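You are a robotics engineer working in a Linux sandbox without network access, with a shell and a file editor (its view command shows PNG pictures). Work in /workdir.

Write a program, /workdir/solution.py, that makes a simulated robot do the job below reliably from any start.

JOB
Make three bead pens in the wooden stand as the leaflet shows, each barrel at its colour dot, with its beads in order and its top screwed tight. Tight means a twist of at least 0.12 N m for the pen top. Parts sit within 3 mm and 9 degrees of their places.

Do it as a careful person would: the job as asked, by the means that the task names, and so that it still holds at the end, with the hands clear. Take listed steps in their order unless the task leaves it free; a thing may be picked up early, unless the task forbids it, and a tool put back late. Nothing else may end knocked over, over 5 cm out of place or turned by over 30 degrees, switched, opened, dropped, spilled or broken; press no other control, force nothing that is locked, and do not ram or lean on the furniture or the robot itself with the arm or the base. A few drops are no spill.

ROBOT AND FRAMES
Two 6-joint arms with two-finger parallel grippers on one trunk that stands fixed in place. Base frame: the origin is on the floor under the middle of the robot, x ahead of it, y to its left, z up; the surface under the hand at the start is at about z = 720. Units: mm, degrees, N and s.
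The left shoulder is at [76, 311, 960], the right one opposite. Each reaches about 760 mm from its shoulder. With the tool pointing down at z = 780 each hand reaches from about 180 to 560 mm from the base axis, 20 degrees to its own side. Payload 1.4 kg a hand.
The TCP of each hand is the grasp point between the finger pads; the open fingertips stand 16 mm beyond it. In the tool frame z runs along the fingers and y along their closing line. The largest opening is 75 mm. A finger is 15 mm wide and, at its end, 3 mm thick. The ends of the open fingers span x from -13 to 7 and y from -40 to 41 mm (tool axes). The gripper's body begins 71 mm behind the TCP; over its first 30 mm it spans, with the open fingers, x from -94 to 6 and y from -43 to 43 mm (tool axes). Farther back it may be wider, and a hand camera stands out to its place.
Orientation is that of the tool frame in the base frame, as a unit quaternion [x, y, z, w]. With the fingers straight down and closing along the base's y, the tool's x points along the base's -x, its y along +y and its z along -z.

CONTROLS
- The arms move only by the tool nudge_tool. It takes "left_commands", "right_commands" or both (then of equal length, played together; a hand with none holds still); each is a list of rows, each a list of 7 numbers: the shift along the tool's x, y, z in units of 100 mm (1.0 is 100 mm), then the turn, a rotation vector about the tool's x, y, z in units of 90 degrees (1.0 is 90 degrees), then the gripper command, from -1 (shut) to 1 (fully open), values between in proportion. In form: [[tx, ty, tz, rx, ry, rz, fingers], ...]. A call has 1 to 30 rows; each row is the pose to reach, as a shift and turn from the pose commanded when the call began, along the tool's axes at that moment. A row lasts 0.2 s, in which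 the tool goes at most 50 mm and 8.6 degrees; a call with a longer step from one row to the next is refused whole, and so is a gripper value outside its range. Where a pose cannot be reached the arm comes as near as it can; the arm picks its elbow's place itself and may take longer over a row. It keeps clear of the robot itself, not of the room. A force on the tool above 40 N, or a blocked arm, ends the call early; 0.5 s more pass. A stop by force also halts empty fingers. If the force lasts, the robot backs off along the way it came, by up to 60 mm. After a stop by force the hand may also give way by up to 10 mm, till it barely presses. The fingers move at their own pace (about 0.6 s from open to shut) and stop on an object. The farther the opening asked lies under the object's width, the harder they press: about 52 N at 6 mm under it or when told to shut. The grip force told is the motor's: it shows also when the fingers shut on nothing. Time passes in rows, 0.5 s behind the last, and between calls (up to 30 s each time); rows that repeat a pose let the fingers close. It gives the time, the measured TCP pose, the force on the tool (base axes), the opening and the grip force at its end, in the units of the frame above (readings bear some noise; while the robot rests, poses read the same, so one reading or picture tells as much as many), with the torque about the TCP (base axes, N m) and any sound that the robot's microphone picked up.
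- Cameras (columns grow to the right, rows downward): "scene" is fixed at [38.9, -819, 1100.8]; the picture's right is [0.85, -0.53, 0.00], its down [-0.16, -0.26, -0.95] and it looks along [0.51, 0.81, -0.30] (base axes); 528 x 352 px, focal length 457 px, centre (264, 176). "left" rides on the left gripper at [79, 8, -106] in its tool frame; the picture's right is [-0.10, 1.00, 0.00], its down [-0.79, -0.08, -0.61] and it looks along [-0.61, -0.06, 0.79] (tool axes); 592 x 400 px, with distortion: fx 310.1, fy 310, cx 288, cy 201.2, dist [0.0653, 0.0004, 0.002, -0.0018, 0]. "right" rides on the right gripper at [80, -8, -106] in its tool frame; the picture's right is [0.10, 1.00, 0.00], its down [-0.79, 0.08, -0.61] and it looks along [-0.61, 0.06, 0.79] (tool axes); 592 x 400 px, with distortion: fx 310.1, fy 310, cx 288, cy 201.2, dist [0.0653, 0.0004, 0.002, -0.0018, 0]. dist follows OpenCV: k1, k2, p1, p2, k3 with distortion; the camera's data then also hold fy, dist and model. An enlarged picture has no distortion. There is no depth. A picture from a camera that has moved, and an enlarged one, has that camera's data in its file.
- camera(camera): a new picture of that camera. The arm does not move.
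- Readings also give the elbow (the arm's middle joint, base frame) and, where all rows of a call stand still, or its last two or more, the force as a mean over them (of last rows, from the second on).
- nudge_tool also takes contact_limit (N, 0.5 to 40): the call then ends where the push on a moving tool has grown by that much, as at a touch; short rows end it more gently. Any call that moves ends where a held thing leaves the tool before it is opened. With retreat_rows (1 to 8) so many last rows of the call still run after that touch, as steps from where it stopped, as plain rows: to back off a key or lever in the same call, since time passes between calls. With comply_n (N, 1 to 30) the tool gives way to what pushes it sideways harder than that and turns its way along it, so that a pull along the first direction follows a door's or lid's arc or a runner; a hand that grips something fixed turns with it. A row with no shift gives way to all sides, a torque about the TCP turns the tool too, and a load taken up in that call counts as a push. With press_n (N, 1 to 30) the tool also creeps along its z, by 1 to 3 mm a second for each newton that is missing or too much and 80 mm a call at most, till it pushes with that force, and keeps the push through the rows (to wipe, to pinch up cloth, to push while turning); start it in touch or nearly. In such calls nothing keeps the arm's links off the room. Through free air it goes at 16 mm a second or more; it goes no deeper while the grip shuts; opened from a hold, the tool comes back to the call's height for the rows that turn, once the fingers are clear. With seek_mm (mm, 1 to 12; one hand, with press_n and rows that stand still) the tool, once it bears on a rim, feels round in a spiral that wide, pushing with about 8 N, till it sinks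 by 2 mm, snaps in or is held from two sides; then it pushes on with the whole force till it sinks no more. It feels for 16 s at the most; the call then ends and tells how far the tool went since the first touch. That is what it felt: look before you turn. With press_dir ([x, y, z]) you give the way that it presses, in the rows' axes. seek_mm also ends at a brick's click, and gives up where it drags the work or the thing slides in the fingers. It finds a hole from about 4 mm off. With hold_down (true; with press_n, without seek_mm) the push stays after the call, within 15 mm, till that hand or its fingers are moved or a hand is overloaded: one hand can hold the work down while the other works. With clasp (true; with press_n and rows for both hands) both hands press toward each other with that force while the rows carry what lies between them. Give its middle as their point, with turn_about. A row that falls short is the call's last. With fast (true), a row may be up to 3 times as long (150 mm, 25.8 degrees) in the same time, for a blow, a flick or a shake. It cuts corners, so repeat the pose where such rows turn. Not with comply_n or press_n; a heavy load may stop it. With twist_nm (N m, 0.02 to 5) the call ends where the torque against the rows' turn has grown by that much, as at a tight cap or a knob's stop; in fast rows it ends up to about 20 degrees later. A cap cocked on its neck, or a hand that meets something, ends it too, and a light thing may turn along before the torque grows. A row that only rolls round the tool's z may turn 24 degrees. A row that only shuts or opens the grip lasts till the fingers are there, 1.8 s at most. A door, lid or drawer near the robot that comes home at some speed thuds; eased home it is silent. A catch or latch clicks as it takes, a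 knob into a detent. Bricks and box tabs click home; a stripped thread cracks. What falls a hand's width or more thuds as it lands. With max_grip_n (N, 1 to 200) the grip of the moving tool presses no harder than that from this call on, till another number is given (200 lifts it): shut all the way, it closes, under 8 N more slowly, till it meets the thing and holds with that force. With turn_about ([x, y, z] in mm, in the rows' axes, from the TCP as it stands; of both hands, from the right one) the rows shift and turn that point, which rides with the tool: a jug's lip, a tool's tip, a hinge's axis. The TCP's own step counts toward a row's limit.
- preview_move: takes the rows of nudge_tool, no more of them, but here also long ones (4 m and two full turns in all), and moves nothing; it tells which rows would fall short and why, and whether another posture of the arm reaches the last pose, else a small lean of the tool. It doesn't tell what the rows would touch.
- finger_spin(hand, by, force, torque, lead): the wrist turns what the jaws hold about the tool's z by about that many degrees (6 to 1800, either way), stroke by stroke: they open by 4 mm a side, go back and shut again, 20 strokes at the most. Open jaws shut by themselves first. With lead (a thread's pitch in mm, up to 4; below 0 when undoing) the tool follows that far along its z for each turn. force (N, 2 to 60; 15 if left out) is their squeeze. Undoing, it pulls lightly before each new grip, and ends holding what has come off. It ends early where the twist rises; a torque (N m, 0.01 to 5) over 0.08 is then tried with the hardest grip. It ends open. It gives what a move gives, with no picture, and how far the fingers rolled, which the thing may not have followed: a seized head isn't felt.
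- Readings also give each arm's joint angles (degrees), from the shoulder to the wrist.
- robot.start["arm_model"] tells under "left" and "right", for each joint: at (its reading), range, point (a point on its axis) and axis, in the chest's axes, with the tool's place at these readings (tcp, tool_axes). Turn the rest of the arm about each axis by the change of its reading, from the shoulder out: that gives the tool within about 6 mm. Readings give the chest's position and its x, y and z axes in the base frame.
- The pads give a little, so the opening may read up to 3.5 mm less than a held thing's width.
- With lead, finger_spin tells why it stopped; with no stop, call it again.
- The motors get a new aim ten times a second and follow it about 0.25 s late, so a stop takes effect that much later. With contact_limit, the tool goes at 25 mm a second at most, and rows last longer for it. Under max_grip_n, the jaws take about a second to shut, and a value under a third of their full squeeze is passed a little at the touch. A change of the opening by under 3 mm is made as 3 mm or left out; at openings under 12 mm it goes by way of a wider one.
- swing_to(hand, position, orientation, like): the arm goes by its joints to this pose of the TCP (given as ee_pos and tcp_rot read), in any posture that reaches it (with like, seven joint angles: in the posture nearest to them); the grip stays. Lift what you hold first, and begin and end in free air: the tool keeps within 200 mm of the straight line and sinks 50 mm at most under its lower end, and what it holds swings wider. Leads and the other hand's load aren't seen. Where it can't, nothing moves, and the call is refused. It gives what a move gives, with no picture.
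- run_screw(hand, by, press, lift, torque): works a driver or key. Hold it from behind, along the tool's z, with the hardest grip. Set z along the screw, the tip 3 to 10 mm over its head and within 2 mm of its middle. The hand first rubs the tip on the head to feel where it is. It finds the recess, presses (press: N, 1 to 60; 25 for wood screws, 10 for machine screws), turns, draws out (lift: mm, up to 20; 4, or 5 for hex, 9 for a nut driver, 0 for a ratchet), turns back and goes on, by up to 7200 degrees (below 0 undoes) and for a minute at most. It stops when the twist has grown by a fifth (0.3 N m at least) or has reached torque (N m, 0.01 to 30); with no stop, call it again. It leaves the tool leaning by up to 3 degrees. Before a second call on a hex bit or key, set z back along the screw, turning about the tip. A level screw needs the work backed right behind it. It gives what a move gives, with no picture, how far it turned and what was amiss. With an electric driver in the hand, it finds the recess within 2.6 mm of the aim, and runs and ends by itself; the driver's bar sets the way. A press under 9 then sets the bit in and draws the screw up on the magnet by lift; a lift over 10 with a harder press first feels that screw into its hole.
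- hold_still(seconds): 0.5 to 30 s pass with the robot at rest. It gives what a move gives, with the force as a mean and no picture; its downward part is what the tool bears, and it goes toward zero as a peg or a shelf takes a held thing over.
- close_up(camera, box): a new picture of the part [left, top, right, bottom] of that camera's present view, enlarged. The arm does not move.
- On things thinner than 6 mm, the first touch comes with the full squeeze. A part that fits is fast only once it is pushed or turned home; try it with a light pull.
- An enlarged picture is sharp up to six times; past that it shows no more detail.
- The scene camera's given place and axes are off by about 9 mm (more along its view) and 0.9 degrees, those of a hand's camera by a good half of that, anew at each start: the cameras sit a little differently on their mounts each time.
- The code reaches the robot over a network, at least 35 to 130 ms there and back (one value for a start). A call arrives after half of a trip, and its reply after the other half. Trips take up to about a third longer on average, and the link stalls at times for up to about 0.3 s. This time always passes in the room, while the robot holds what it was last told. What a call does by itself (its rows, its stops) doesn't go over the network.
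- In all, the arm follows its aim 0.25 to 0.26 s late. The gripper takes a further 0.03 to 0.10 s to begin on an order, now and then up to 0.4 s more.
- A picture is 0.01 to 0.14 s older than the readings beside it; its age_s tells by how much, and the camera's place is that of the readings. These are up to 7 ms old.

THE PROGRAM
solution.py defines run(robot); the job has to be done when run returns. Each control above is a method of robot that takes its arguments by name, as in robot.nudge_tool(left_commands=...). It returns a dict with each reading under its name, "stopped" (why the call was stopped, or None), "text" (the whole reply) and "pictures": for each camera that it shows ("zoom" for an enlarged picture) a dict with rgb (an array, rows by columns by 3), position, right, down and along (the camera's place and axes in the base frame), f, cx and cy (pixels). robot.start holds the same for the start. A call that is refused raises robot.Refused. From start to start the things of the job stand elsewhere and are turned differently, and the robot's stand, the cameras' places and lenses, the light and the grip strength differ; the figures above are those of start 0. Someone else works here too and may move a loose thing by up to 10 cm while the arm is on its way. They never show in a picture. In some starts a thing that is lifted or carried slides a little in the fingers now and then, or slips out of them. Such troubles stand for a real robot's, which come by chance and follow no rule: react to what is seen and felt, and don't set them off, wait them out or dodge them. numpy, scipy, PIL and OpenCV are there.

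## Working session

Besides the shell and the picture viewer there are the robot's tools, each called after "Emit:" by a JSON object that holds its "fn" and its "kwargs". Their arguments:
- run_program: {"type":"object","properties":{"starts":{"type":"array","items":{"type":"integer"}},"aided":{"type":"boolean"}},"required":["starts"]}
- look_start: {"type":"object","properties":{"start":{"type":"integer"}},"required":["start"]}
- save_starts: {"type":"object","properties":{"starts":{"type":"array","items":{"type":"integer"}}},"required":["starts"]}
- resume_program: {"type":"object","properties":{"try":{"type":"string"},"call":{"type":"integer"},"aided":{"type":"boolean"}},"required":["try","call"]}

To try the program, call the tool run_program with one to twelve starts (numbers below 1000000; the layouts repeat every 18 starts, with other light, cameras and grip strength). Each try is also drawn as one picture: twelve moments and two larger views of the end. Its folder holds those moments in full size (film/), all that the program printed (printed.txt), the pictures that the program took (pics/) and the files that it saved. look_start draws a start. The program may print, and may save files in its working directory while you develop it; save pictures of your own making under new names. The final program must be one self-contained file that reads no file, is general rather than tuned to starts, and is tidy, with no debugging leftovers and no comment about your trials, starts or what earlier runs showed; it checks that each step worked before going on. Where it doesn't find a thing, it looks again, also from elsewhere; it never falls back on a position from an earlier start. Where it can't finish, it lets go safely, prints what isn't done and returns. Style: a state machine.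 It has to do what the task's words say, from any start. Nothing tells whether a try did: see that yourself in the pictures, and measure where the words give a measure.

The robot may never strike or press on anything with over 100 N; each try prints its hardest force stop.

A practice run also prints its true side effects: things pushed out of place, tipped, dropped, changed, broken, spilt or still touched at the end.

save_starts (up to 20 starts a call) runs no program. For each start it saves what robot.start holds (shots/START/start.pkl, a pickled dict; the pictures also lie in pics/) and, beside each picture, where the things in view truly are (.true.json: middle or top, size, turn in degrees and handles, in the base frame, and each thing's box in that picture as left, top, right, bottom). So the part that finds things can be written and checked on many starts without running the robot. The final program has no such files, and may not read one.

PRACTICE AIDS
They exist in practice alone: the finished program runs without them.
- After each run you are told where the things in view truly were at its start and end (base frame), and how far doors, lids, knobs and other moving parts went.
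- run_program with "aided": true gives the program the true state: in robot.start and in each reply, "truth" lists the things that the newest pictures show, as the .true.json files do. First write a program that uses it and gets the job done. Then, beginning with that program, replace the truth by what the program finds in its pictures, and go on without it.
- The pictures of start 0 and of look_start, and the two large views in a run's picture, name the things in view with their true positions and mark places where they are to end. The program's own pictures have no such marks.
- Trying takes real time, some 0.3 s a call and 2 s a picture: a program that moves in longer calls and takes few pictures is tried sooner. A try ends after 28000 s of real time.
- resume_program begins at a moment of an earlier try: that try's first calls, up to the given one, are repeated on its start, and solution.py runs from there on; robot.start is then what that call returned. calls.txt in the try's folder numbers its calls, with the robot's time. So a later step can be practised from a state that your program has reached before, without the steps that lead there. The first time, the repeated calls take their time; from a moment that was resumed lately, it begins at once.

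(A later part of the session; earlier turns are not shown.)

Emit:
{"fn": "run_program", "kwargs": {"starts": [72,73,75,76,78,80,81,83,85,86,87,88], "aided": true}}

```text
start 72: the program ran to its end; ended at 3495 s after 2387 calls; force stops 0; side effects: bp board is still touched; bp purple is still touched; picture: runs/039_start72/film.png
truly, at the start (base frame, mm): pen barrel middle [595.0, -370.0, 796.0], turned -90.0 degrees; round bead middle [465.0, 195.0, 733.0], turned -90.0 degrees; faceted bead middle [428.0, -328.0, 733.0], turned 148.0 degrees; flat bead middle [405.0, 250.0, 730.0], turned -90.0 degrees; round bead middle [540.0, 159.0, 733.0], turned -65.0 degrees; pen barrel middle [595.0, -270.0, 796.0], turned -90.0 degrees; round bead middle [375.0, -276.0, 733.0], turned -122.0 degrees; flat bead middle [427.0, 107.0, 730.0], turned 34.0 degrees; round bead middle [575.0, 245.0, 733.0], turned -3.0 degrees; faceted bead middle [488.0, 84.0, 733.0], turned -115.0 degrees; pen barrel middle [595.0, -320.0, 796.0], turned -90.0 degrees; faceted bead middle [434.0, 198.0, 733.0], turned -176.0 degrees; round bead middle [525.0, 195.0, 733.0], turned -90.0 degrees; round bead middle [442.0, -445.0, 733.0], turned -83.0 degrees; flat bead middle [473.0, 233.0, 730.0], turned 78.0 degrees; pen top middle [435.0, 0.0, 733.0], turned 177.0 degrees
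truly, at the end (base frame, mm): pen barrel middle [513.0, 17.0, 802.0], turned 169.0 degrees; round bead middle [511.0, -52.0, 845.0], turned -122.0 degrees; faceted bead middle [512.0, 15.0, 837.0], turned 67.0 degrees; flat bead middle [512.0, 14.0, 848.0], turned 109.0 degrees; round bead middle [512.0, 14.0, 859.0], turned 141.0 degrees; pen barrel middle [513.0, -51.0, 802.0], turned -43.0 degrees; round bead middle [512.0, -52.0, 823.0], turned -88.0 degrees; flat bead middle [511.0, -52.0, 834.0], turned 14.0 degrees; round bead middle [513.0, 15.0, 823.0], turned -164.0 degrees; faceted bead middle [511.0, -52.0, 859.0], turned -118.0 degrees; pen barrel middle [516.0, -120.0, 802.0], turned -70.0 degrees; faceted bead middle [516.0, -119.0, 823.0], turned 179.0 degrees; round bead middle [517.0, -118.0, 837.0], turned -128.0 degrees; round bead middle [517.0, -118.0, 851.0], turned -37.0 degrees; flat bead middle [517.0, -118.0, 862.0], turned 55.0 degrees; pen top middle [512.0, 13.0, 872.0], turned -144.0 degrees
Trouble: the top part did not come between the fingers
Trouble: the top part did not come between the fingers
Trouble: the fingers did not close on the top of the pink pen
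Trouble: the fingers did not close on the top of the pink pen
Trouble: the fingers did not close on the top of the pink pen
Trouble: the top of the pink pen does not get tight
Trouble: the fingers did not close on the top of the pink pen
ABORT too many troubles

start 73: the program ran to its end; ended at 2088 s after 1464 calls; force stops 0; side effects: none; picture: runs/039_start73/film.png
truly, at the start (base frame, mm): pen barrel middle [495.0, -370.0, 796.0], turned -90.0 degrees; round bead middle [365.0, 195.0, 733.0], turned -90.0 degrees; faceted bead middle [312.0, -264.0, 733.0], turned 11.0 degrees; flat bead middle [294.0, 342.0, 730.0], turned 135.0 degrees; round bead middle [443.0, 118.0, 733.0], turned -49.0 degrees; pen barrel middle [495.0, -270.0, 796.0], turned -90.0 degrees; round bead middle [320.0, -189.0, 733.0], turned 26.0 degrees; flat bead middle [330.0, 131.0, 730.0], turned 151.0 degrees; round bead middle [400.0, 314.0, 733.0], turned 110.0 degrees; faceted bead middle [365.0, 140.0, 733.0], turned -90.0 degrees; pen barrel middle [495.0, -320.0, 796.0], turned -90.0 degrees; faceted bead middle [310.0, 234.0, 733.0], turned -10.0 degrees; round bead middle [466.0, 232.0, 733.0], turned -177.0 degrees; round bead middle [265.0, -397.0, 733.0], turned -123.0 degrees; flat bead middle [365.0, 250.0, 730.0], turned -90.0 degrees; pen top middle [324.0, -15.0, 733.0], turned 77.0 degrees
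truly, at the end (base frame, mm): pen barrel middle [414.0, 23.0, 802.0], turned -68.0 degrees; round bead middle [411.0, -48.0, 845.0], turned -130.0 degrees; faceted bead middle [413.0, 24.0, 837.0], turned 42.0 degrees; flat bead middle [413.0, 25.0, 848.0], turned 54.0 degrees; round bead middle [413.0, 25.0, 859.0], turned -74.0 degrees; pen barrel middle [413.0, -48.0, 802.0], turned -34.0 degrees; round bead middle [412.0, -48.0, 823.0], turned 26.0 degrees; flat bead middle [411.0, -48.0, 834.0], turned 132.0 degrees; round bead middle [414.0, 24.0, 823.0], turned 54.0 degrees; faceted bead middle [411.0, -48.0, 859.0], turned -153.0 degrees; pen barrel middle [413.0, -118.0, 802.0], turned -61.0 degrees; faceted bead middle [412.0, -118.0, 823.0], turned -61.0 degrees; round bead middle [412.0, -118.0, 837.0], turned 130.0 degrees; round bead middle [411.0, -118.0, 851.0], turned -36.0 degrees; flat bead middle [411.0, -118.0, 862.0], turned -135.0 degrees; pen top middle [412.0, 25.0, 872.0], turned -116.0 degrees
Trouble: the top part does not go on the pink pen

start 75: the program ran to its end; ended at 867 s after 459 calls; force stops 0; side effects: bp bead teal0 is still touched; picture: runs/039_start75/film.png
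truly, at the start (base frame, mm): pen barrel middle [445.0, -370.0, 796.0], turned -90.0 degrees; round bead middle [317.0, 183.0, 733.0], turned -102.0 degrees; faceted bead middle [239.0, -265.0, 733.0], turned 99.0 degrees; flat bead middle [276.0, 286.0, 730.0], turned -169.0 degrees; round bead middle [427.0, 129.0, 733.0], turned 169.0 degrees; pen barrel middle [445.0, -270.0, 796.0], turned -90.0 degrees; round bead middle [171.0, -226.0, 727.0], turned 78.0 degrees; flat bead middle [255.0, 140.0, 730.0], turned -90.0 degrees; round bead middle [416.0, 282.0, 733.0], turned 57.0 degrees; faceted bead middle [345.0, 99.0, 733.0], turned -44.0 degrees; pen barrel middle [445.0, -320.0, 796.0], turned -90.0 degrees; round bead middle [410.0, 217.0, 733.0], turned -24.0 degrees; round bead middle [196.0, -408.0, 727.0], turned 106.0 degrees; flat bead middle [315.0, 250.0, 730.0], turned -90.0 degrees; pen top middle [275.0, 39.0, 733.0], turned 169.0 degrees; pen top middle [293.0, -171.0, 733.0], turned 78.0 degrees
truly, at the end (base frame, mm): round bead middle [317.0, 183.0, 733.0], turned -102.0 degrees; faceted bead middle [238.0, -265.0, 733.0], turned 99.0 degrees; flat bead middle [276.0, 286.0, 730.0], turned -169.0 degrees; round bead middle [427.0, 129.0, 733.0], turned 169.0 degrees; pen barrel middle [366.0, -50.0, 802.0], turned -11.0 degrees; round bead middle [168.0, -224.0, 774.0], turned 81.0 degrees; flat bead middle [255.0, 140.0, 730.0], turned -90.0 degrees; round bead middle [363.0, 18.0, 823.0], turned 11.0 degrees; faceted bead middle [345.0, 99.0, 733.0], turned -44.0 degrees; round bead middle [410.0, 217.0, 733.0], turned -25.0 degrees; round bead middle [196.0, -408.0, 727.0], turned 106.0 degrees; flat bead middle [315.0, 250.0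, 730.0], turned -90.0 degrees; pen top middle [275.0, 39.0, 733.0], turned 169.0 degrees; pen top middle [214.0, -42.0, 733.0], turned 110.0 degrees; pen top middle [295.0, -164.0, 733.0], turned 83.0 degrees; project board middle [345.0, -50.0, 738.0], turned -90.0 degrees
Trouble: the white part does not go on the pink pen
Trouble: the white part does not go on the pink pen
Trouble: the blue part did not come between the fingers
Trouble: no clear way for the right arm
Trouble: no clear way for the right arm
Trouble: no clear way for the right arm
Trouble: no clear way for the right arm
Trouble: no clear way for the right arm
Trouble: no clear way for the right arm
Trouble: no clear way for the right arm
Trouble: no clear way for the right arm
ABORT too many troubles

start 76: the program ran to its end; ended at 2246 s after 1416 calls; force stops 0; side effects: none; picture: runs/039_start76/film.png
truly, at the start (base frame, mm): pen barrel middle [495.0, -270.0, 796.0], turned -90.0 degrees; round bead middle [365.0, 295.0, 733.0], turned -90.0 degrees; faceted bead middle [301.0, -159.0, 733.0], turned 72.0 degrees; flat bead middle [306.0, 377.0, 730.0], turned 151.0 degrees; round bead middle [422.0, 253.0, 733.0], turned 38.0 degrees; pen barrel middle [495.0, -170.0, 796.0], turned -90.0 degrees; round bead middle [308.0, -89.0, 733.0], turned 139.0 degrees; flat bead middle [305.0, 240.0, 730.0], turned -90.0 degrees; round bead middle [400.0, 428.0, 733.0], turned 85.0 degrees; faceted bead middle [360.0, 256.0, 733.0], turned 6.0 degrees; pen barrel middle [495.0, -220.0, 796.0], turned -90.0 degrees; faceted bead middle [325.0, 302.0, 733.0], turned 54.0 degrees; round bead middle [438.0, 313.0, 733.0], turned -139.0 degrees; flat bead middle [354.0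, 401.0, 730.0], turned -49.0 degrees; pen top middle [266.0, 175.0, 733.0], turned 145.0 degrees; pen top middle [240.0, 53.0, 727.0], turned 126.0 degrees
truly, at the end (base frame, mm): pen barrel middle [415.0, 122.0, 802.0], turned -79.0 degrees; round bead middle [413.0, 52.0, 845.0], turned -122.0 degrees; faceted bead middle [413.0, 122.0, 837.0], turned 107.0 degrees; flat bead middle [414.0, 52.0, 834.0], turned 84.0 degrees; round bead middle [412.0, 123.0, 859.0], turned 35.0 degrees; pen barrel middle [415.0, 52.0, 802.0], turned -69.0 degrees; round bead middle [414.0, 52.0, 823.0], turned 149.0 degrees; flat bead middle [412.0, 123.0, 848.0], turned -114.0 degrees; round bead middle [414.0, 122.0, 823.0], turned 26.0 degrees; faceted bead middle [412.0, 52.0, 859.0], turned 41.0 degrees; pen barrel middle [416.0, -20.0, 802.0], turned -58.0 degrees; faceted bead middle [415.0, -21.0, 823.0], turned -24.0 degrees; round bead middle [415.0, -21.0, 837.0], turned 160.0 degrees; round bead middle [414.0, -22.0, 851.0], turned 58.0 degrees; flat bead middle [414.0, -22.0, 862.0], turned -105.0 degrees; pen top middle [414.0, -23.0, 872.0], turned -4.0 degrees

start 78: the program ran to its end; ended at 859 s after 581 calls; force stops 0; side effects: bp bead purple2 is still touched; picture: runs/039_start78/film.png
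truly, at the start (base frame, mm): pen barrel middle [495.0, -270.0, 796.0], turned -90.0 degrees; round bead middle [383.0, 286.0, 733.0], turned 46.0 degrees; faceted bead middle [267.0, -226.0, 733.0], turned -25.0 degrees; flat bead middle [323.0, 376.0, 730.0], turned -17.0 degrees; round bead middle [473.0, 266.0, 733.0], turned 143.0 degrees; pen barrel middle [495.0, -170.0, 796.0], turned -90.0 degrees; round bead middle [271.0, -93.0, 733.0], turned -89.0 degrees; flat bead middle [298.0, 197.0, 730.0], turned 26.0 degrees; round bead middle [439.0, 423.0, 733.0], turned 9.0 degrees; faceted bead middle [365.0, 198.0, 733.0], turned 22.0 degrees; pen barrel middle [495.0, -220.0, 796.0], turned -90.0 degrees; faceted bead middle [293.0, 312.0, 733.0], turned -6.0 degrees; round bead middle [418.0, 331.0, 733.0], turned -4.0 degrees; flat bead middle [366.0, 369.0, 730.0], turned -76.0 degrees; pen top middle [325.0, 120.0, 733.0], turned 163.0 degrees; pen top middle [321.0, 92.0, 733.0], turned 27.0 degrees
truly, at the end (base frame, mm): pen barrel middle [413.0, 121.0, 802.0], turned -64.0 degrees; round bead middle [412.0, 52.0, 845.0], turned 4.0 degrees; faceted bead middle [412.0, 122.0, 837.0], turned -6.0 degrees; flat bead middle [413.0, 51.0, 834.0], turned -82.0 degrees; round bead middle [473.0, 266.0, 733.0], turned 143.0 degrees; pen barrel middle [413.0, 51.0, 802.0], turned -68.0 degrees; round bead middle [413.0, 51.0, 823.0], turned -75.0 degrees; flat bead middle [412.0, 122.0, 848.0], turned 15.0 degrees; round bead middle [413.0, 122.0, 823.0], turned -45.0 degrees; faceted bead middle [365.0, 198.0, 733.0], turned 22.0 degrees; pen barrel middle [415.0, -18.0, 802.0], turned -57.0 degrees; faceted bead middle [415.0, -17.0, 823.0],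 turned -24.0 degrees; round bead middle [415.0, -17.0, 837.0], turned -80.0 degrees; round bead middle [287.0, -274.0, 1009.0], turned -69.0 degrees; flat bead middle [366.0, 369.0, 730.0], turned -76.0 degrees; pen top middle [325.0, 120.0, 733.0], turned 163.0 degrees
Trouble: no place to put the green part down
Trouble: no place to put the green part down
Trouble: no place to put the green part down
Trouble: no place to put the green part down
Trouble: no place to put the green part down
Trouble: no place to put the green part down
Trouble: no place to put the green part down
Trouble: no place to put the green part down
Trouble: no place to put the green part down
Trouble: no place to put the green part down
Trouble: no place to put the green part down
ABORT too many troubles

start 80: the program ran to its end; ended at 2339 s after 1550 calls; force stops 0; side effects: none; picture: runs/039_start80/film.png
truly, at the start (base frame, mm): pen barrel middle [495.0, -220.0, 796.0], turned -90.0 degrees; round bead middle [347.0, 334.0, 733.0], turned 28.0 degrees; faceted bead middle [308.0, -121.0, 733.0], turned 8.0 degrees; flat bead middle [322.0, 379.0, 730.0], turned -71.0 degrees; round bead middle [412.0, 230.0, 733.0], turned -56.0 degrees; pen barrel middle [495.0, -120.0, 796.0], turned -90.0 degrees; round bead middle [268.0, -42.0, 733.0], turned 8.0 degrees; flat bead middle [320.0, 258.0, 730.0], turned 152.0 degrees; round bead middle [419.0, 460.0, 733.0], turned 91.0 degrees; faceted bead middle [364.0, 257.0, 733.0], turned -17.0 degrees; pen barrel middle [495.0, -170.0, 796.0], turned -90.0 degrees; faceted bead middle [305.0, 345.0, 733.0], turned -90.0 degrees; round bead middle [453.0, 323.0, 733.0], turned 158.0 degrees; round bead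 middle [285.0, -210.0, 733.0], turned -31.0 degrees; flat bead middle [388.0, 372.0, 730.0], turned 75.0 degrees; pen top middle [296.0, 191.0, 733.0], turned 48.0 degrees
truly, at the end (base frame, mm): pen barrel middle [414.0, 172.0, 802.0], turned -71.0 degrees; round bead middle [413.0, 105.0, 845.0], turned -43.0 degrees; faceted bead middle [412.0, 173.0, 837.0], turned 49.0 degrees; flat bead middle [412.0, 173.0, 848.0], turned -152.0 degrees; round bead middle [412.0, 173.0, 859.0], turned 78.0 degrees; pen barrel middle [415.0, 103.0, 802.0], turned -76.0 degrees; round bead middle [414.0, 104.0, 823.0], turned 21.0 degrees; flat bead middle [414.0, 104.0, 834.0], turned 96.0 degrees; round bead middle [413.0, 172.0, 823.0], turned 24.0 degrees; faceted bead middle [413.0, 105.0, 859.0], turned -75.0 degrees; pen barrel middle [417.0, 33.0, 802.0], turned -98.0 degrees; faceted bead middle [417.0, 34.0, 823.0], turned -169.0 degrees; round bead middle [417.0, 34.0, 837.0], turned 70.0 degrees; round bead middle [417.0, 35.0, 851.0], turned -49.0 degrees; flat bead middle [417.0, 35.0, 862.0], turned -20.0 degrees; pen top middle [413.0, 105.0, 872.0], turned -89.0 degrees
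Trouble: the red part does not go on the pink pen
Trouble: the red part does not go on the pink pen

start 81: the program ran to its end; ended at 2495 s after 1720 calls; force stops 0; side effects: none; picture: runs/039_start81/film.png
truly, at the start (base frame, mm): pen barrel middle [595.0, -220.0, 796.0], turned -90.0 degrees; round bead middle [481.0, 344.0, 733.0], turned 167.0 degrees; faceted bead middle [426.0, -168.0, 733.0], turned 86.0 degrees; flat bead middle [411.0, 491.0, 730.0], turned -27.0 degrees; round bead middle [498.0, 242.0, 733.0], turned 30.0 degrees; pen barrel middle [595.0, -120.0, 796.0], turned -90.0 degrees; round bead middle [356.0, -65.0, 733.0], turned -65.0 degrees; flat bead middle [395.0, 304.0, 730.0], turned 134.0 degrees; round bead middle [498.0, 387.0, 733.0], turned -31.0 degrees; faceted bead middle [454.0, 302.0, 733.0], turned 103.0 degrees; pen barrel middle [595.0, -170.0, 796.0], turned -90.0 degrees; faceted bead middle [436.0, 351.0, 733.0], turned -176.0 degrees; round bead middle [564.0, 362.0, 733.0], turned -157.0 degrees; round bead middle [438.0, -265.0, 733.0], turned 70.0 degrees; flat bead middle [480.0, 424.0, 730.0], turned -81.0 degrees; pen top middle [346.0, 147.0, 726.0], turned -80.0 degrees
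truly, at the end (base frame, mm): flat bead middle [514.0, 103.0, 834.0], turned -90.0 degrees; flat bead middle [511.0, 171.0, 848.0], turned 131.0 degrees; round bead middle [512.0, 170.0, 823.0], turned -66.0 degrees; pen barrel middle [515.0, 29.0, 802.0], turned -75.0 degrees; faceted bead middle [514.0, 30.0, 823.0], turned 108.0 degrees; round bead middle [514.0, 29.0, 837.0], turned 136.0 degrees; round bead middle [514.0, 29.0, 851.0], turned 91.0 degrees; flat bead middle [513.0, 30.0, 862.0], turned -134.0 degrees; pen top middle [513.0, 30.0, 872.0], turned 55.0 degrees; pen top middle [510.0, 172.0, 872.0], turned -69.0 degrees; pen top middle [514.0, 105.0, 872.0], turned 104.0 degrees; yellow t-shirt middle [540.0, 690.0, 752.0], its own corners (two of the hem, then the upper outer ends) [[544.0, 611.0, 721.0], [541.0, 683.0, 721.0], [643.0, 729.0, 721.0], [464.0, 629.0, 721.0]], the middle of its top edge [565.0, 784.0, 722.0], 21% lying open; pen stand middle [516.0, 99.0, 746.0], turned -90.0 degrees
Trouble: the pink barrel is not to be seen over its socket
Trouble: the teal barrel is not to be seen over its socket
Trouble: the pink part is not where it was

start 83: the program ran to its end; ended at 3745 s after 2351 calls; force stops 0; side effects: bp pink is still touched; picture: runs/039_start83/film.png
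truly, at the start (base frame, mm): pen barrel middle [445.0, -270.0, 796.0], turned -90.0 degrees; round bead middle [315.0, 295.0, 733.0], turned -90.0 degrees; flat bead middle [266.0, 373.0, 730.0], turned -164.0 degrees; round bead middle [403.0, 202.0, 733.0], turned -23.0 degrees; pen barrel middle [445.0, -170.0, 796.0], turned -90.0 degrees; round bead middle [237.0, -127.0, 733.0], turned 160.0 degrees; flat bead middle [277.0, 187.0, 730.0], turned -111.0 degrees; round bead middle [420.0, 403.0, 733.0], turned -167.0 degrees; faceted bead middle [320.0, 216.0, 733.0], turned 96.0 degrees; pen barrel middle [445.0, -220.0, 796.0], turned -90.0 degrees; faceted bead middle [255.0, 295.0, 733.0], turned -90.0 degrees; round bead middle [408.0, 286.0, 733.0], turned -91.0 degrees; flat bead middle [315.0, 427.0, 730.0], turned 165.0 degrees; pen top middle [289.0, 127.0, 733.0], turned -52.0 degrees; pen top middle [227.0, 108.0, 733.0], turned -103.0 degrees; pen top middle [276.0, 6.0, 733.0], turned -161.0 degrees
truly, at the end (base frame, mm): pen barrel middle [362.0, 120.0, 803.0], turned -79.0 degrees; round bead middle [360.0, 52.0, 845.0], turned -140.0 degrees; faceted bead middle [362.0, 120.0, 838.0], turned 107.0 degrees; flat bead middle [361.0, 52.0, 834.0], turned 96.0 degrees; round bead middle [361.0, 120.0, 860.0], turned 13.0 degrees; pen barrel middle [362.0, 51.0, 802.0], turned -70.0 degrees; flat bead middle [361.0, 120.0, 849.0], turned -68.0 degrees; round bead middle [362.0, 120.0, 824.0], turned 134.0 degrees; faceted bead middle [360.0, 53.0, 859.0], turned 38.0 degrees; pen barrel middle [363.0, -22.0, 802.0], turned -56.0 degrees; faceted bead middle [362.0, -24.0, 823.0], turned -101.0 degrees; round bead middle [362.0, -24.0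, 837.0], turned -146.0 degrees; flat bead middle [361.0, -26.0, 862.0], turned 81.0 degrees; pen top middle [343.0, 39.0, 772.0], turned 121.0 degrees; pen top middle [360.0, 53.0, 874.0], turned -123.0 degrees; pen top middle [361.0, 121.0, 874.0], turned 29.0 degrees
Trouble: the pink part did not come between the fingers
Trouble: the gold part is not where it was
Trouble: the top part is not on the teal pen
Trouble: no top part is to be found
Trouble: no top part is to be found
Trouble: the top part did not come between the fingers
Trouble: the fingers did not close on the top part
ABORT too many troubles

start 85: the program ran to its end; ended at 362 s after 228 calls; force stops 0; side effects: bp teal is still touched; picture: runs/039_start85/film.png
truly, at the start (base frame, mm): pen barrel middle [445.0, -220.0, 796.0], turned -90.0 degrees; round bead middle [315.0, 345.0, 733.0], turned -90.0 degrees; faceted bead middle [293.0, -167.0, 733.0], turned -134.0 degrees; flat bead middle [262.0, 497.0, 730.0], turned -53.0 degrees; round bead middle [402.0, 292.0, 733.0], turned -3.0 degrees; pen barrel middle [445.0, -120.0, 796.0], turned -90.0 degrees; round bead middle [237.0, -54.0, 733.0], turned 17.0 degrees; flat bead middle [264.0, 280.0, 730.0], turned 17.0 degrees; round bead middle [406.0, 483.0, 733.0], turned -78.0 degrees; faceted bead middle [315.0, 290.0, 733.0], turned -90.0 degrees; pen barrel middle [445.0, -170.0, 796.0], turned -90.0 degrees; faceted bead middle [267.0, 326.0, 733.0], turned -66.0 degrees; round bead middle [375.0, 345.0, 733.0], turned -90.0 degrees; flat bead middle [344.0, 449.0, 730.0], turned -99.0 degrees; pen top middle [198.0, 186.0, 727.0], turned -89.0 degrees; pen top middle [292.0, 149.0, 733.0],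 turned -115.0 degrees
truly, at the end (base frame, mm): pen barrel middle [447.0, -219.0, 796.0], turned -86.0 degrees; round bead middle [315.0, 345.0, 733.0], turned -90.0 degrees; faceted bead middle [293.0, -167.0, 733.0], turned -134.0 degrees; flat bead middle [262.0, 497.0, 730.0], turned -53.0 degrees; round bead middle [402.0, 292.0, 733.0], turned -3.0 degrees; pen barrel middle [364.0, 105.0, 856.0], turned -75.0 degrees; round bead middle [237.0, -54.0, 733.0], turned 17.0 degrees; flat bead middle [264.0, 280.0, 730.0], turned 17.0 degrees; round bead middle [406.0, 483.0, 733.0], turned -78.0 degrees; faceted bead middle [315.0, 290.0, 733.0], turned -90.0 degrees; pen barrel middle [445.0, -170.0, 796.0], turned -90.0 degrees; faceted bead middle [267.0, 326.0, 733.0], turned -66.0 degrees; round bead middle [375.0, 345.0, 733.0], turned -90.0 degrees; flat bead middle [344.0, 449.0, 730.0], turned -99.0 degrees; pen top middle [198.0, 186.0, 727.0], turned -89.0 degrees; pen top middle [292.0, 149.0, 733.0], turned -115.0 degrees
Trouble: the pink barrel is not where it was
Trouble: the pink barrel is not where it was
Trouble: the pink barrel is not where it was
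Trouble: the pink barrel is not to be seen over its socket
Trouble: no clear way for the right arm
Trouble: no clear way for the right arm
Trouble: no clear way for the right arm
Trouble: no clear way for the right arm
Trouble: no clear way for the right arm
Trouble: no clear way for the right arm
Trouble: the teal barrel is not to be seen over its socket
ABORT too many troubles

start 86: the program ran to its end; ended at 3165 s after 2140 calls; force stops 0; side effects: none; picture: runs/039_start86/film.png
truly, at the start (base frame, mm): pen barrel middle [545.0, -370.0, 796.0], turned -90.0 degrees; round bead middle [405.0, 177.0, 733.0], turned 90.0 degrees; faceted bead middle [308.0, -233.0, 733.0], turned -11.0 degrees; flat bead middle [352.0, 269.0, 730.0], turned -120.0 degrees; round bead middle [523.0, 113.0, 733.0], turned -72.0 degrees; pen barrel middle [545.0, -270.0, 796.0], turned -90.0 degrees; round bead middle [343.0, -210.0, 733.0], turned 40.0 degrees; flat bead middle [342.0, 110.0, 730.0], turned 9.0 degrees; round bead middle [451.0, 298.0, 733.0], turned -157.0 degrees; faceted bead middle [419.0, 88.0, 733.0], turned -118.0 degrees; pen barrel middle [545.0, -320.0, 796.0], turned -90.0 degrees; faceted bead middle [355.0, 195.0, 733.0], turned -90.0 degrees; round bead middle [518.0, 165.0, 733.0], turned -161.0 degrees; flat bead middle [383.0, 308.0, 730.0], turned -162.0 degrees; pen top middle [318.0, 46.0, 733.0], turned 77.0 degrees; pen top middle [292.0, -71.0, 726.0], turned 88.0 degrees
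truly, at the end (base frame, mm): pen barrel middle [465.0, 21.0, 802.0], turned -88.0 degrees; round bead middle [470.0, -51.0, 845.0], turned 62.0 degrees; faceted bead middle [463.0, 22.0, 837.0], turned -26.0 degrees; flat bead middle [463.0, 22.0, 848.0], turned 133.0 degrees; round bead middle [463.0, 22.0, 859.0], turned -104.0 degrees; pen barrel middle [469.0, -50.0, 802.0], turned -45.0 degrees; round bead middle [469.0, -51.0, 823.0], turned 61.0 degrees; flat bead middle [470.0, -51.0, 834.0], turned -12.0 degrees; round bead middle [464.0, 21.0, 823.0], turned 149.0 degrees; faceted bead middle [470.0, -51.0, 859.0], turned -145.0 degrees; pen barrel middle [466.0, -120.0, 802.0], turned -65.0 degrees; faceted bead middle [465.0, -120.0, 823.0], turned -123.0 degrees; round bead middle [464.0, -120.0, 837.0], turned 152.0 degrees; round bead middle [464.0, -120.0, 851.0], turned 73.0 degrees; flat bead middle [464.0, -120.0, 862.0], turned 78.0 degrees; pen top middle [462.0, 22.0, 872.0], turned -112.0 degrees
Trouble: the gold part is not where it was
Trouble: the green part did not come between the fingers
Trouble: the green part did not come between the fingers
Trouble: the top part did not come between the fingers
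Trouble: the fingers did not close on the top part
Trouble: the right hand has no room to turn
Trouble: the right hand has no room to turn

start 87: the program ran to its end; ended at 3215 s after 2304 calls; force stops 0; side effects: bp teal is still touched; picture: runs/039_start87/film.png
truly, at the start (base frame, mm): pen barrel middle [645.0, -270.0, 796.0], turned -90.0 degrees; round bead middle [492.0, 311.0, 733.0], turned -36.0 degrees; faceted bead middle [452.0, -251.0, 733.0], turned -105.0 degrees; flat bead middle [456.0, 385.0, 730.0], turned -131.0 degrees; round bead middle [619.0, 206.0, 733.0], turned 37.0 degrees; pen barrel middle [645.0, -170.0, 796.0], turned -90.0 degrees; round bead middle [416.0, -194.0, 733.0], turned -42.0 degrees; flat bead middle [455.0, 240.0, 730.0], turned -90.0 degrees; round bead middle [623.0, 339.0, 733.0], turned 72.0 degrees; faceted bead middle [491.0, 266.0, 733.0], turned -67.0 degrees; pen barrel middle [645.0, -220.0, 796.0], turned -90.0 degrees; faceted bead middle [455.0, 295.0, 733.0], turned -90.0 degrees; round bead middle [565.0, 324.0, 733.0], turned 37.0 degrees; round bead middle [464.0, -361.0, 733.0], turned 149.0 degrees; flat bead middle [521.0, 369.0, 730.0], turned -139.0 degrees; pen top middle [421.0, 86.0, 733.0], turned 73.0 degrees
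truly, at the end (base frame, mm): pen barrel middle [571.0, 123.0, 803.0], turned -85.0 degrees; round bead middle [576.0, 58.0, 847.0], turned -100.0 degrees; faceted bead middle [575.0, 123.0, 838.0], turned -71.0 degrees; flat bead middle [575.0, 123.0, 849.0], turned 177.0 degrees; round bead middle [576.0, 123.0, 860.0], turned 18.0 degrees; pen barrel middle [572.0, 55.0, 804.0], turned -31.0 degrees; round bead middle [574.0, 57.0, 825.0], turned -11.0 degrees; flat bead middle [575.0, 57.0, 836.0], turned -109.0 degrees; round bead middle [573.0, 123.0, 824.0], turned 30.0 degrees; faceted bead middle [577.0, 58.0, 860.0], turned -64.0 degrees; pen barrel middle [568.0, -18.0, 803.0], turned -79.0 degrees; faceted bead middle [569.0, -19.0, 824.0], turned -142.0 degrees; round bead middle [569.0, -20.0, 838.0], turned -21.0 degrees; round bead middle [569.0, -20.0, 852.0], turned -178.0 degrees; flat bead middle [569.0, -20.0, 863.0], turned 136.0 degrees; pen top middle [570.0, -20.0, 876.0], turned 1.0 degrees
Trouble: the top part did not come between the fingers
Trouble: the fingers did not close on the top of the pink pen
Trouble: the fingers did not close on the top of the pink pen
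Trouble: the fingers did not close on the top of the pink pen
Trouble: the fingers did not close on the top of the pink pen
Trouble: the fingers did not close on the top of the pink pen
Trouble: the right hand has no room to turn
Trouble: the fingers did not close on the top of the teal pen
ABORT too many troubles

start 88: the program ran to its end; ended at 2185 s after 1433 calls; force stops 0; side effects: none; picture: runs/039_start88/film.png
truly, at the start (base frame, mm): pen barrel middle [595.0, -420.0, 796.0], turned -90.0 degrees; round bead middle [465.0, 145.0, 733.0], turned -90.0 degrees; faceted bead middle [370.0, -363.0, 733.0], turned -42.0 degrees; flat bead middle [407.0, 255.0, 730.0], turned -121.0 degrees; round bead middle [485.0, 41.0, 733.0], turned -119.0 degrees; pen barrel middle [595.0, -320.0, 796.0], turned -90.0 degrees; round bead middle [445.0, -324.0, 733.0], turned -160.0 degrees; flat bead middle [392.0, 34.0, 730.0], turned -157.0 degrees; round bead middle [577.0, 176.0, 733.0], turned 75.0 degrees; faceted bead middle [465.0, 90.0, 733.0], turned -90.0 degrees; pen barrel middle [595.0, -370.0, 796.0], turned -90.0 degrees; faceted bead middle [424.0, 157.0, 733.0], turned -62.0 degrees; round bead middle [509.0, 110.0, 733.0], turned 155.0 degrees; round bead middle [444.0, -497.0, 733.0], turned -155.0 degrees; flat bead middle [465.0, 200.0, 730.0], turned -90.0 degrees; pen top middle [345.0, -73.0, 726.0], turned 106.0 degrees
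truly, at the end (base frame, mm): pen barrel middle [518.0, -29.0, 802.0], turned -78.0 degrees; round bead middle [519.0, -28.0, 823.0], turned -96.0 degrees; faceted bead middle [519.0, -27.0, 837.0], turned 10.0 degrees; flat bead middle [383.0, 187.0, 730.0], turned -122.0 degrees; round bead middle [486.0, 40.0, 733.0], turned -119.0 degrees; pen barrel middle [515.0, -102.0, 802.0], turned -41.0 degrees; round bead middle [514.0, -102.0, 823.0], turned -118.0 degrees; flat bead middle [514.0, -102.0, 834.0], turned -165.0 degrees; round bead middle [513.0, -102.0, 845.0], turned 34.0 degrees; faceted bead middle [513.0, -102.0, 859.0], turned -118.0 degrees; pen barrel middle [515.0, -171.0, 802.0], turned -75.0 degrees; faceted bead middle [515.0, -172.0, 823.0], turned -74.0 degrees; round bead middle [514.0, -171.0, 837.0], turned 125.0 degrees; round bead middle [514.0, -171.0, 851.0], turned -111.0 degrees; flat bead middle [514.0, -171.0, 862.0], turned -133.0 degrees; pen top middle [345.0, -73.0, 726.0], turned 106.0 degrees
Trouble: the gold part is out of reach
Trouble: the fingers did not close on the gold part
Trouble: the fingers did not close on the gold part
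Trouble: the fingers did not close on the gold part
Trouble: the fingers did not close on the gold part
Trouble: the fingers did not close on the gold part
Trouble: the gold part did not come between the fingers
Trouble: the fingers did not close on the gold part
Trouble: the gold part did not come between the fingers
Trouble: the fingers did not close on the gold part
Not done: the pink pen.
```

```bash
cd /workdir; wc -l src/*.py dev/*.py; cat b.sh; cat dev/hooks.py dev/r3.py
```

```text
    75 src/00_head.py
   117 src/05_things.py
   402 src/10_arm.py
   188 src/20_view.py
   307 src/30_find.py
    81 src/40_calibrate.py
   238 src/50_room.py
   214 src/55_grips.py
   302 src/60_survey.py
   471 src/70_work.py
   199 src/80_job.py
    32 dev/an1.py
    42 dev/an2.py
    33 dev/arm0.py
     7 dev/calls.py
    17 dev/ck.py
    25 dev/d1.py
    35 dev/d2.py
    22 dev/d3.py
    54 dev/data.py
    61 dev/devlib.py
   182 dev/e1.py
    45 dev/e2.py
   120 dev/e3.py
    39 dev/e4.py
    37 dev/e5.py
   276 dev/e6.py
     9 dev/ed.py
    18 dev/ev.py
    10 dev/ev2.py
    40 dev/ff.py
    31 dev/g1.py
    46 dev/g2.py
    53 dev/hm.py
    30 dev/hm2.py
    84 dev/hooks.py
     9 dev/jl.py
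     7 dev/jq.py
    26 dev/kin.py
    38 dev/ld.py
    18 dev/ld2.py
    35 dev/lib0.py
    17 dev/lint.py
    40 dev/ms.py
    11 dev/notes.py
     9 dev/ow.py
    55 dev/p1.py
    23 dev/pairs.py
    21 dev/pf.py
    11 dev/pics.py
    13 dev/pp.py
    15 dev/r1.py
    15 dev/r2.py
    13 dev/r3.py
    27 dev/s1.py
     6 dev/s2.py
    18 dev/s3.py
    16 dev/s4.py
    27 dev/s5.py
    12 dev/sheet.py
    27 dev/sil.py
    48 dev/sil2.py
    15 dev/sil3.py
    15 dev/sil4.py
    15 dev/sil5.py
     7 dev/sn.py
    25 dev/st1.py
    24 dev/st2.py
    17 dev/st3.py
    53 dev/t_barrel.py
    36 dev/t_barrel0.py
    91 dev/t_bead.py
    21 dev/t_motion.py
    29 dev/t_pen.py
    14 dev/t_screw.py
    17 dev/t_survey.py
     9 dev/t_survey2.py
    20 dev/th.py
     8 dev/truth.py
     8 dev/v1.py
  4923 total
#!/bin/bash
cd /workdir; cat src/[0-8]*.py "$@" > solution.py; python3 -m py_compile solution.py

import pickle,time,os,io
np.set_printoptions(precision=2,suppress=True,linewidth=160)
VIEWS=[]; CALLS=[]; TAG=['']; ARMS={}
_vi=View.__init__
def _vinit(self,arm,q,picture):
    _vi(self,arm,q,picture)
    VIEWS.append(dict(side=arm.side,q=q.copy(),errors=arm.errors.copy(),white=arm.white.copy(),width=arm.width,pic={k:v for k,v in picture.items() if k!='rgb'},t=arm.reply['time_s'],tag=caller(),call=COUNT[0]))
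View.__init__=_vinit
COUNT=[0]
_rd=Arm.read
def _read(self,reply):
    _rd(self,reply); p,rot=self.pose()
    if CALLS: CALLS[-1].update(side=self.side,p=p,yt=np.array(yaw_and_tilt(rot)),q=self.q.copy(),aim=self.aim.copy(),aimp=self.true_pose(self.aim)[0],force=self.force,torque=np.array(reply[self.side+'_ft_torque']),w=self.width,sq=self.squeeze)
Arm.read=_read
class Proxy:
    def __init__(s,robot): s._r=robot; s.start=robot.start; s.Refused=robot.Refused
    def __getattr__(s,name):
        f=getattr(s._r,name)
        def g(**k):
            COUNT[0]+=1
            fr=sys._getframe(1); st=[]
            while fr and len(st)<5: st.append(fr.f_code.co_name); fr=fr.f_back
            e=dict(n=COUNT[0],name=name,tag=TAG[0],stack='<'.join(st),rows=len(k.get('left_commands',k.get('right_commands',[])))); CALLS.append(e)
            r=f(**k)
            e.update(t=r.get('time_s'),stopped=r.get('stopped'),notes=[l for l in r['text'].split('\n') if not l.startswith(('left_','right_','time_s','chest'))][:4] if name not in('close_up','camera') else [],truth=r.get('truth'))
            return r
        return g
import sys
def save_log(robot,**more):
    pickle.dump(dict(views=VIEWS,calls=CALLS,start=START[0],**more),open('log.pkl','wb'))
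START=[None]
def wrap_robot(robot):
    START[0]=robot.start; return Proxy(robot)
def _names(): return {id(v):k for k,v in globals().items() if isinstance(v,(type,Shape)) and getattr(v,'__module__','')==View.__module__}
def snap(obj,label=''):
    names=_names()
    class P(pickle.Pickler):
        def persistent_id(s,o):
            if isinstance(o,Proxy): return 'robot'
            if isinstance(o,type) and o.__name__=='Refused': return 'refused'
            if isinstance(o,np.ndarray) and o.ndim==3 and o.dtype==np.uint8: return 'none'
            return names.get(id(o))
    with open('snap_%d.pkl'%COUNT[0],'wb') as f: P(f,4).dump((obj,COUNT[0],START[0]))
    if label: print('snap',COUNT[0],label)
def unsnap(robot,path):
    class U(pickle.Unpickler):
        def persistent_load(s,k): return robot if k=='robot' else robot.Refused if k=='refused' else None if k=='none' else globals()[k]
        def find_class(s,m,n): return robot.Refused if n.endswith('Refused') else super().find_class(m,n)
    obj,COUNT[0],START[0]=U(open(path,'rb')).load(); return obj
def show(arm,tag=''):
    p,rot=arm.pose(); r=arm.reply
    print(tag,r['time_s'],arm.side[0],p,np.array(yaw_and_tilt(rot)),'F',arm.force,'w',arm.width,arm.squeeze,r['stopped'] or '')
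def tell(robot,name,near,tag=''):
    for cam in ('left','right','scene'):
        T=robot.camera(camera=cam).get('truth') or []
        c=[t for t in T if name in t['name'] and np.linalg.norm(np.array(t['centre'])-near)<35]
        if c: break
    print('  truth',tag,[(t['name'],t['centre'],t['tilt'],t['yaw']) for t in c])
def resume(robot):
    import glob
    for f in sorted(glob.glob('/workdir/runs/*/snap_*.pkl'),key=os.path.getmtime)[::-1][:60]:
        try: obj=unsnap(robot,f)
        except Exception as e: continue
        if all(np.abs(np.array(robot.start[a.side+'_joint angles'])[JOINTS]-a.q).max()<0.6 for a in obj.arms) and abs(max(a.reply['time_s'] for a in obj.arms)-robot.start['time_s'])<3:
            print('resumed',f); return obj
    raise SystemExit('no snapshot')
DBG=[]
def dbg(*a):
    TAG[0]=' '.join(str(x) for x in a[:2] if isinstance(x,str))
    line='%4d '%COUNT[0]+' '.join('%.2f'%x if isinstance(x,(float,np.floating)) else str(np.round(x,1)) if isinstance(x,np.ndarray) else str(x) for x in a)
    open('dbg.txt','a').write(line+'\n')
def caller():
    fr=sys._getframe(2)
    while fr.f_code.co_name in('look','<listcomp>','<genexpr>','_vinit'): fr=fr.f_back
    return fr.f_code.co_name
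def STATE(arm):
    if 'truth' not in arm.reply: return
    v=arm.look(4,at=arm.locate(HEEL)-20*UP); T=CALLS[-1]['truth'] or []; p=arm.locate(HEEL)
    c=[t for t in T if np.linalg.norm(np.array(t['centre'])[:2]-p[:2])<20 and ('top' in t['name'] or 'barrel' in t['name'])]
    dbg('  st',[(t['name'][4],t['centre'],t['foot_top_z'],t['yaw']) for t in c])
def HOOK(job,state): pass
SHORT=0
RES=[]

class Abort(Exception): pass
TROUBLES=[0]; SHORT=0; LIMIT=10
def HOOK(job,state):
    n=state.__name__
    if n=='choose': snap(job); save_log(job.arms[0].robot)
    if n=='recover': TROUBLES[0]+=1
    if TROUBLES[0]>LIMIT or COUNT[0]>2200: raise Abort('too many troubles')
def run(robot):
    robot=wrap_robot(robot)
    try: Job(robot).run()
    except Abort as e: print('ABORT',e)
    finally: save_log(robot)
```

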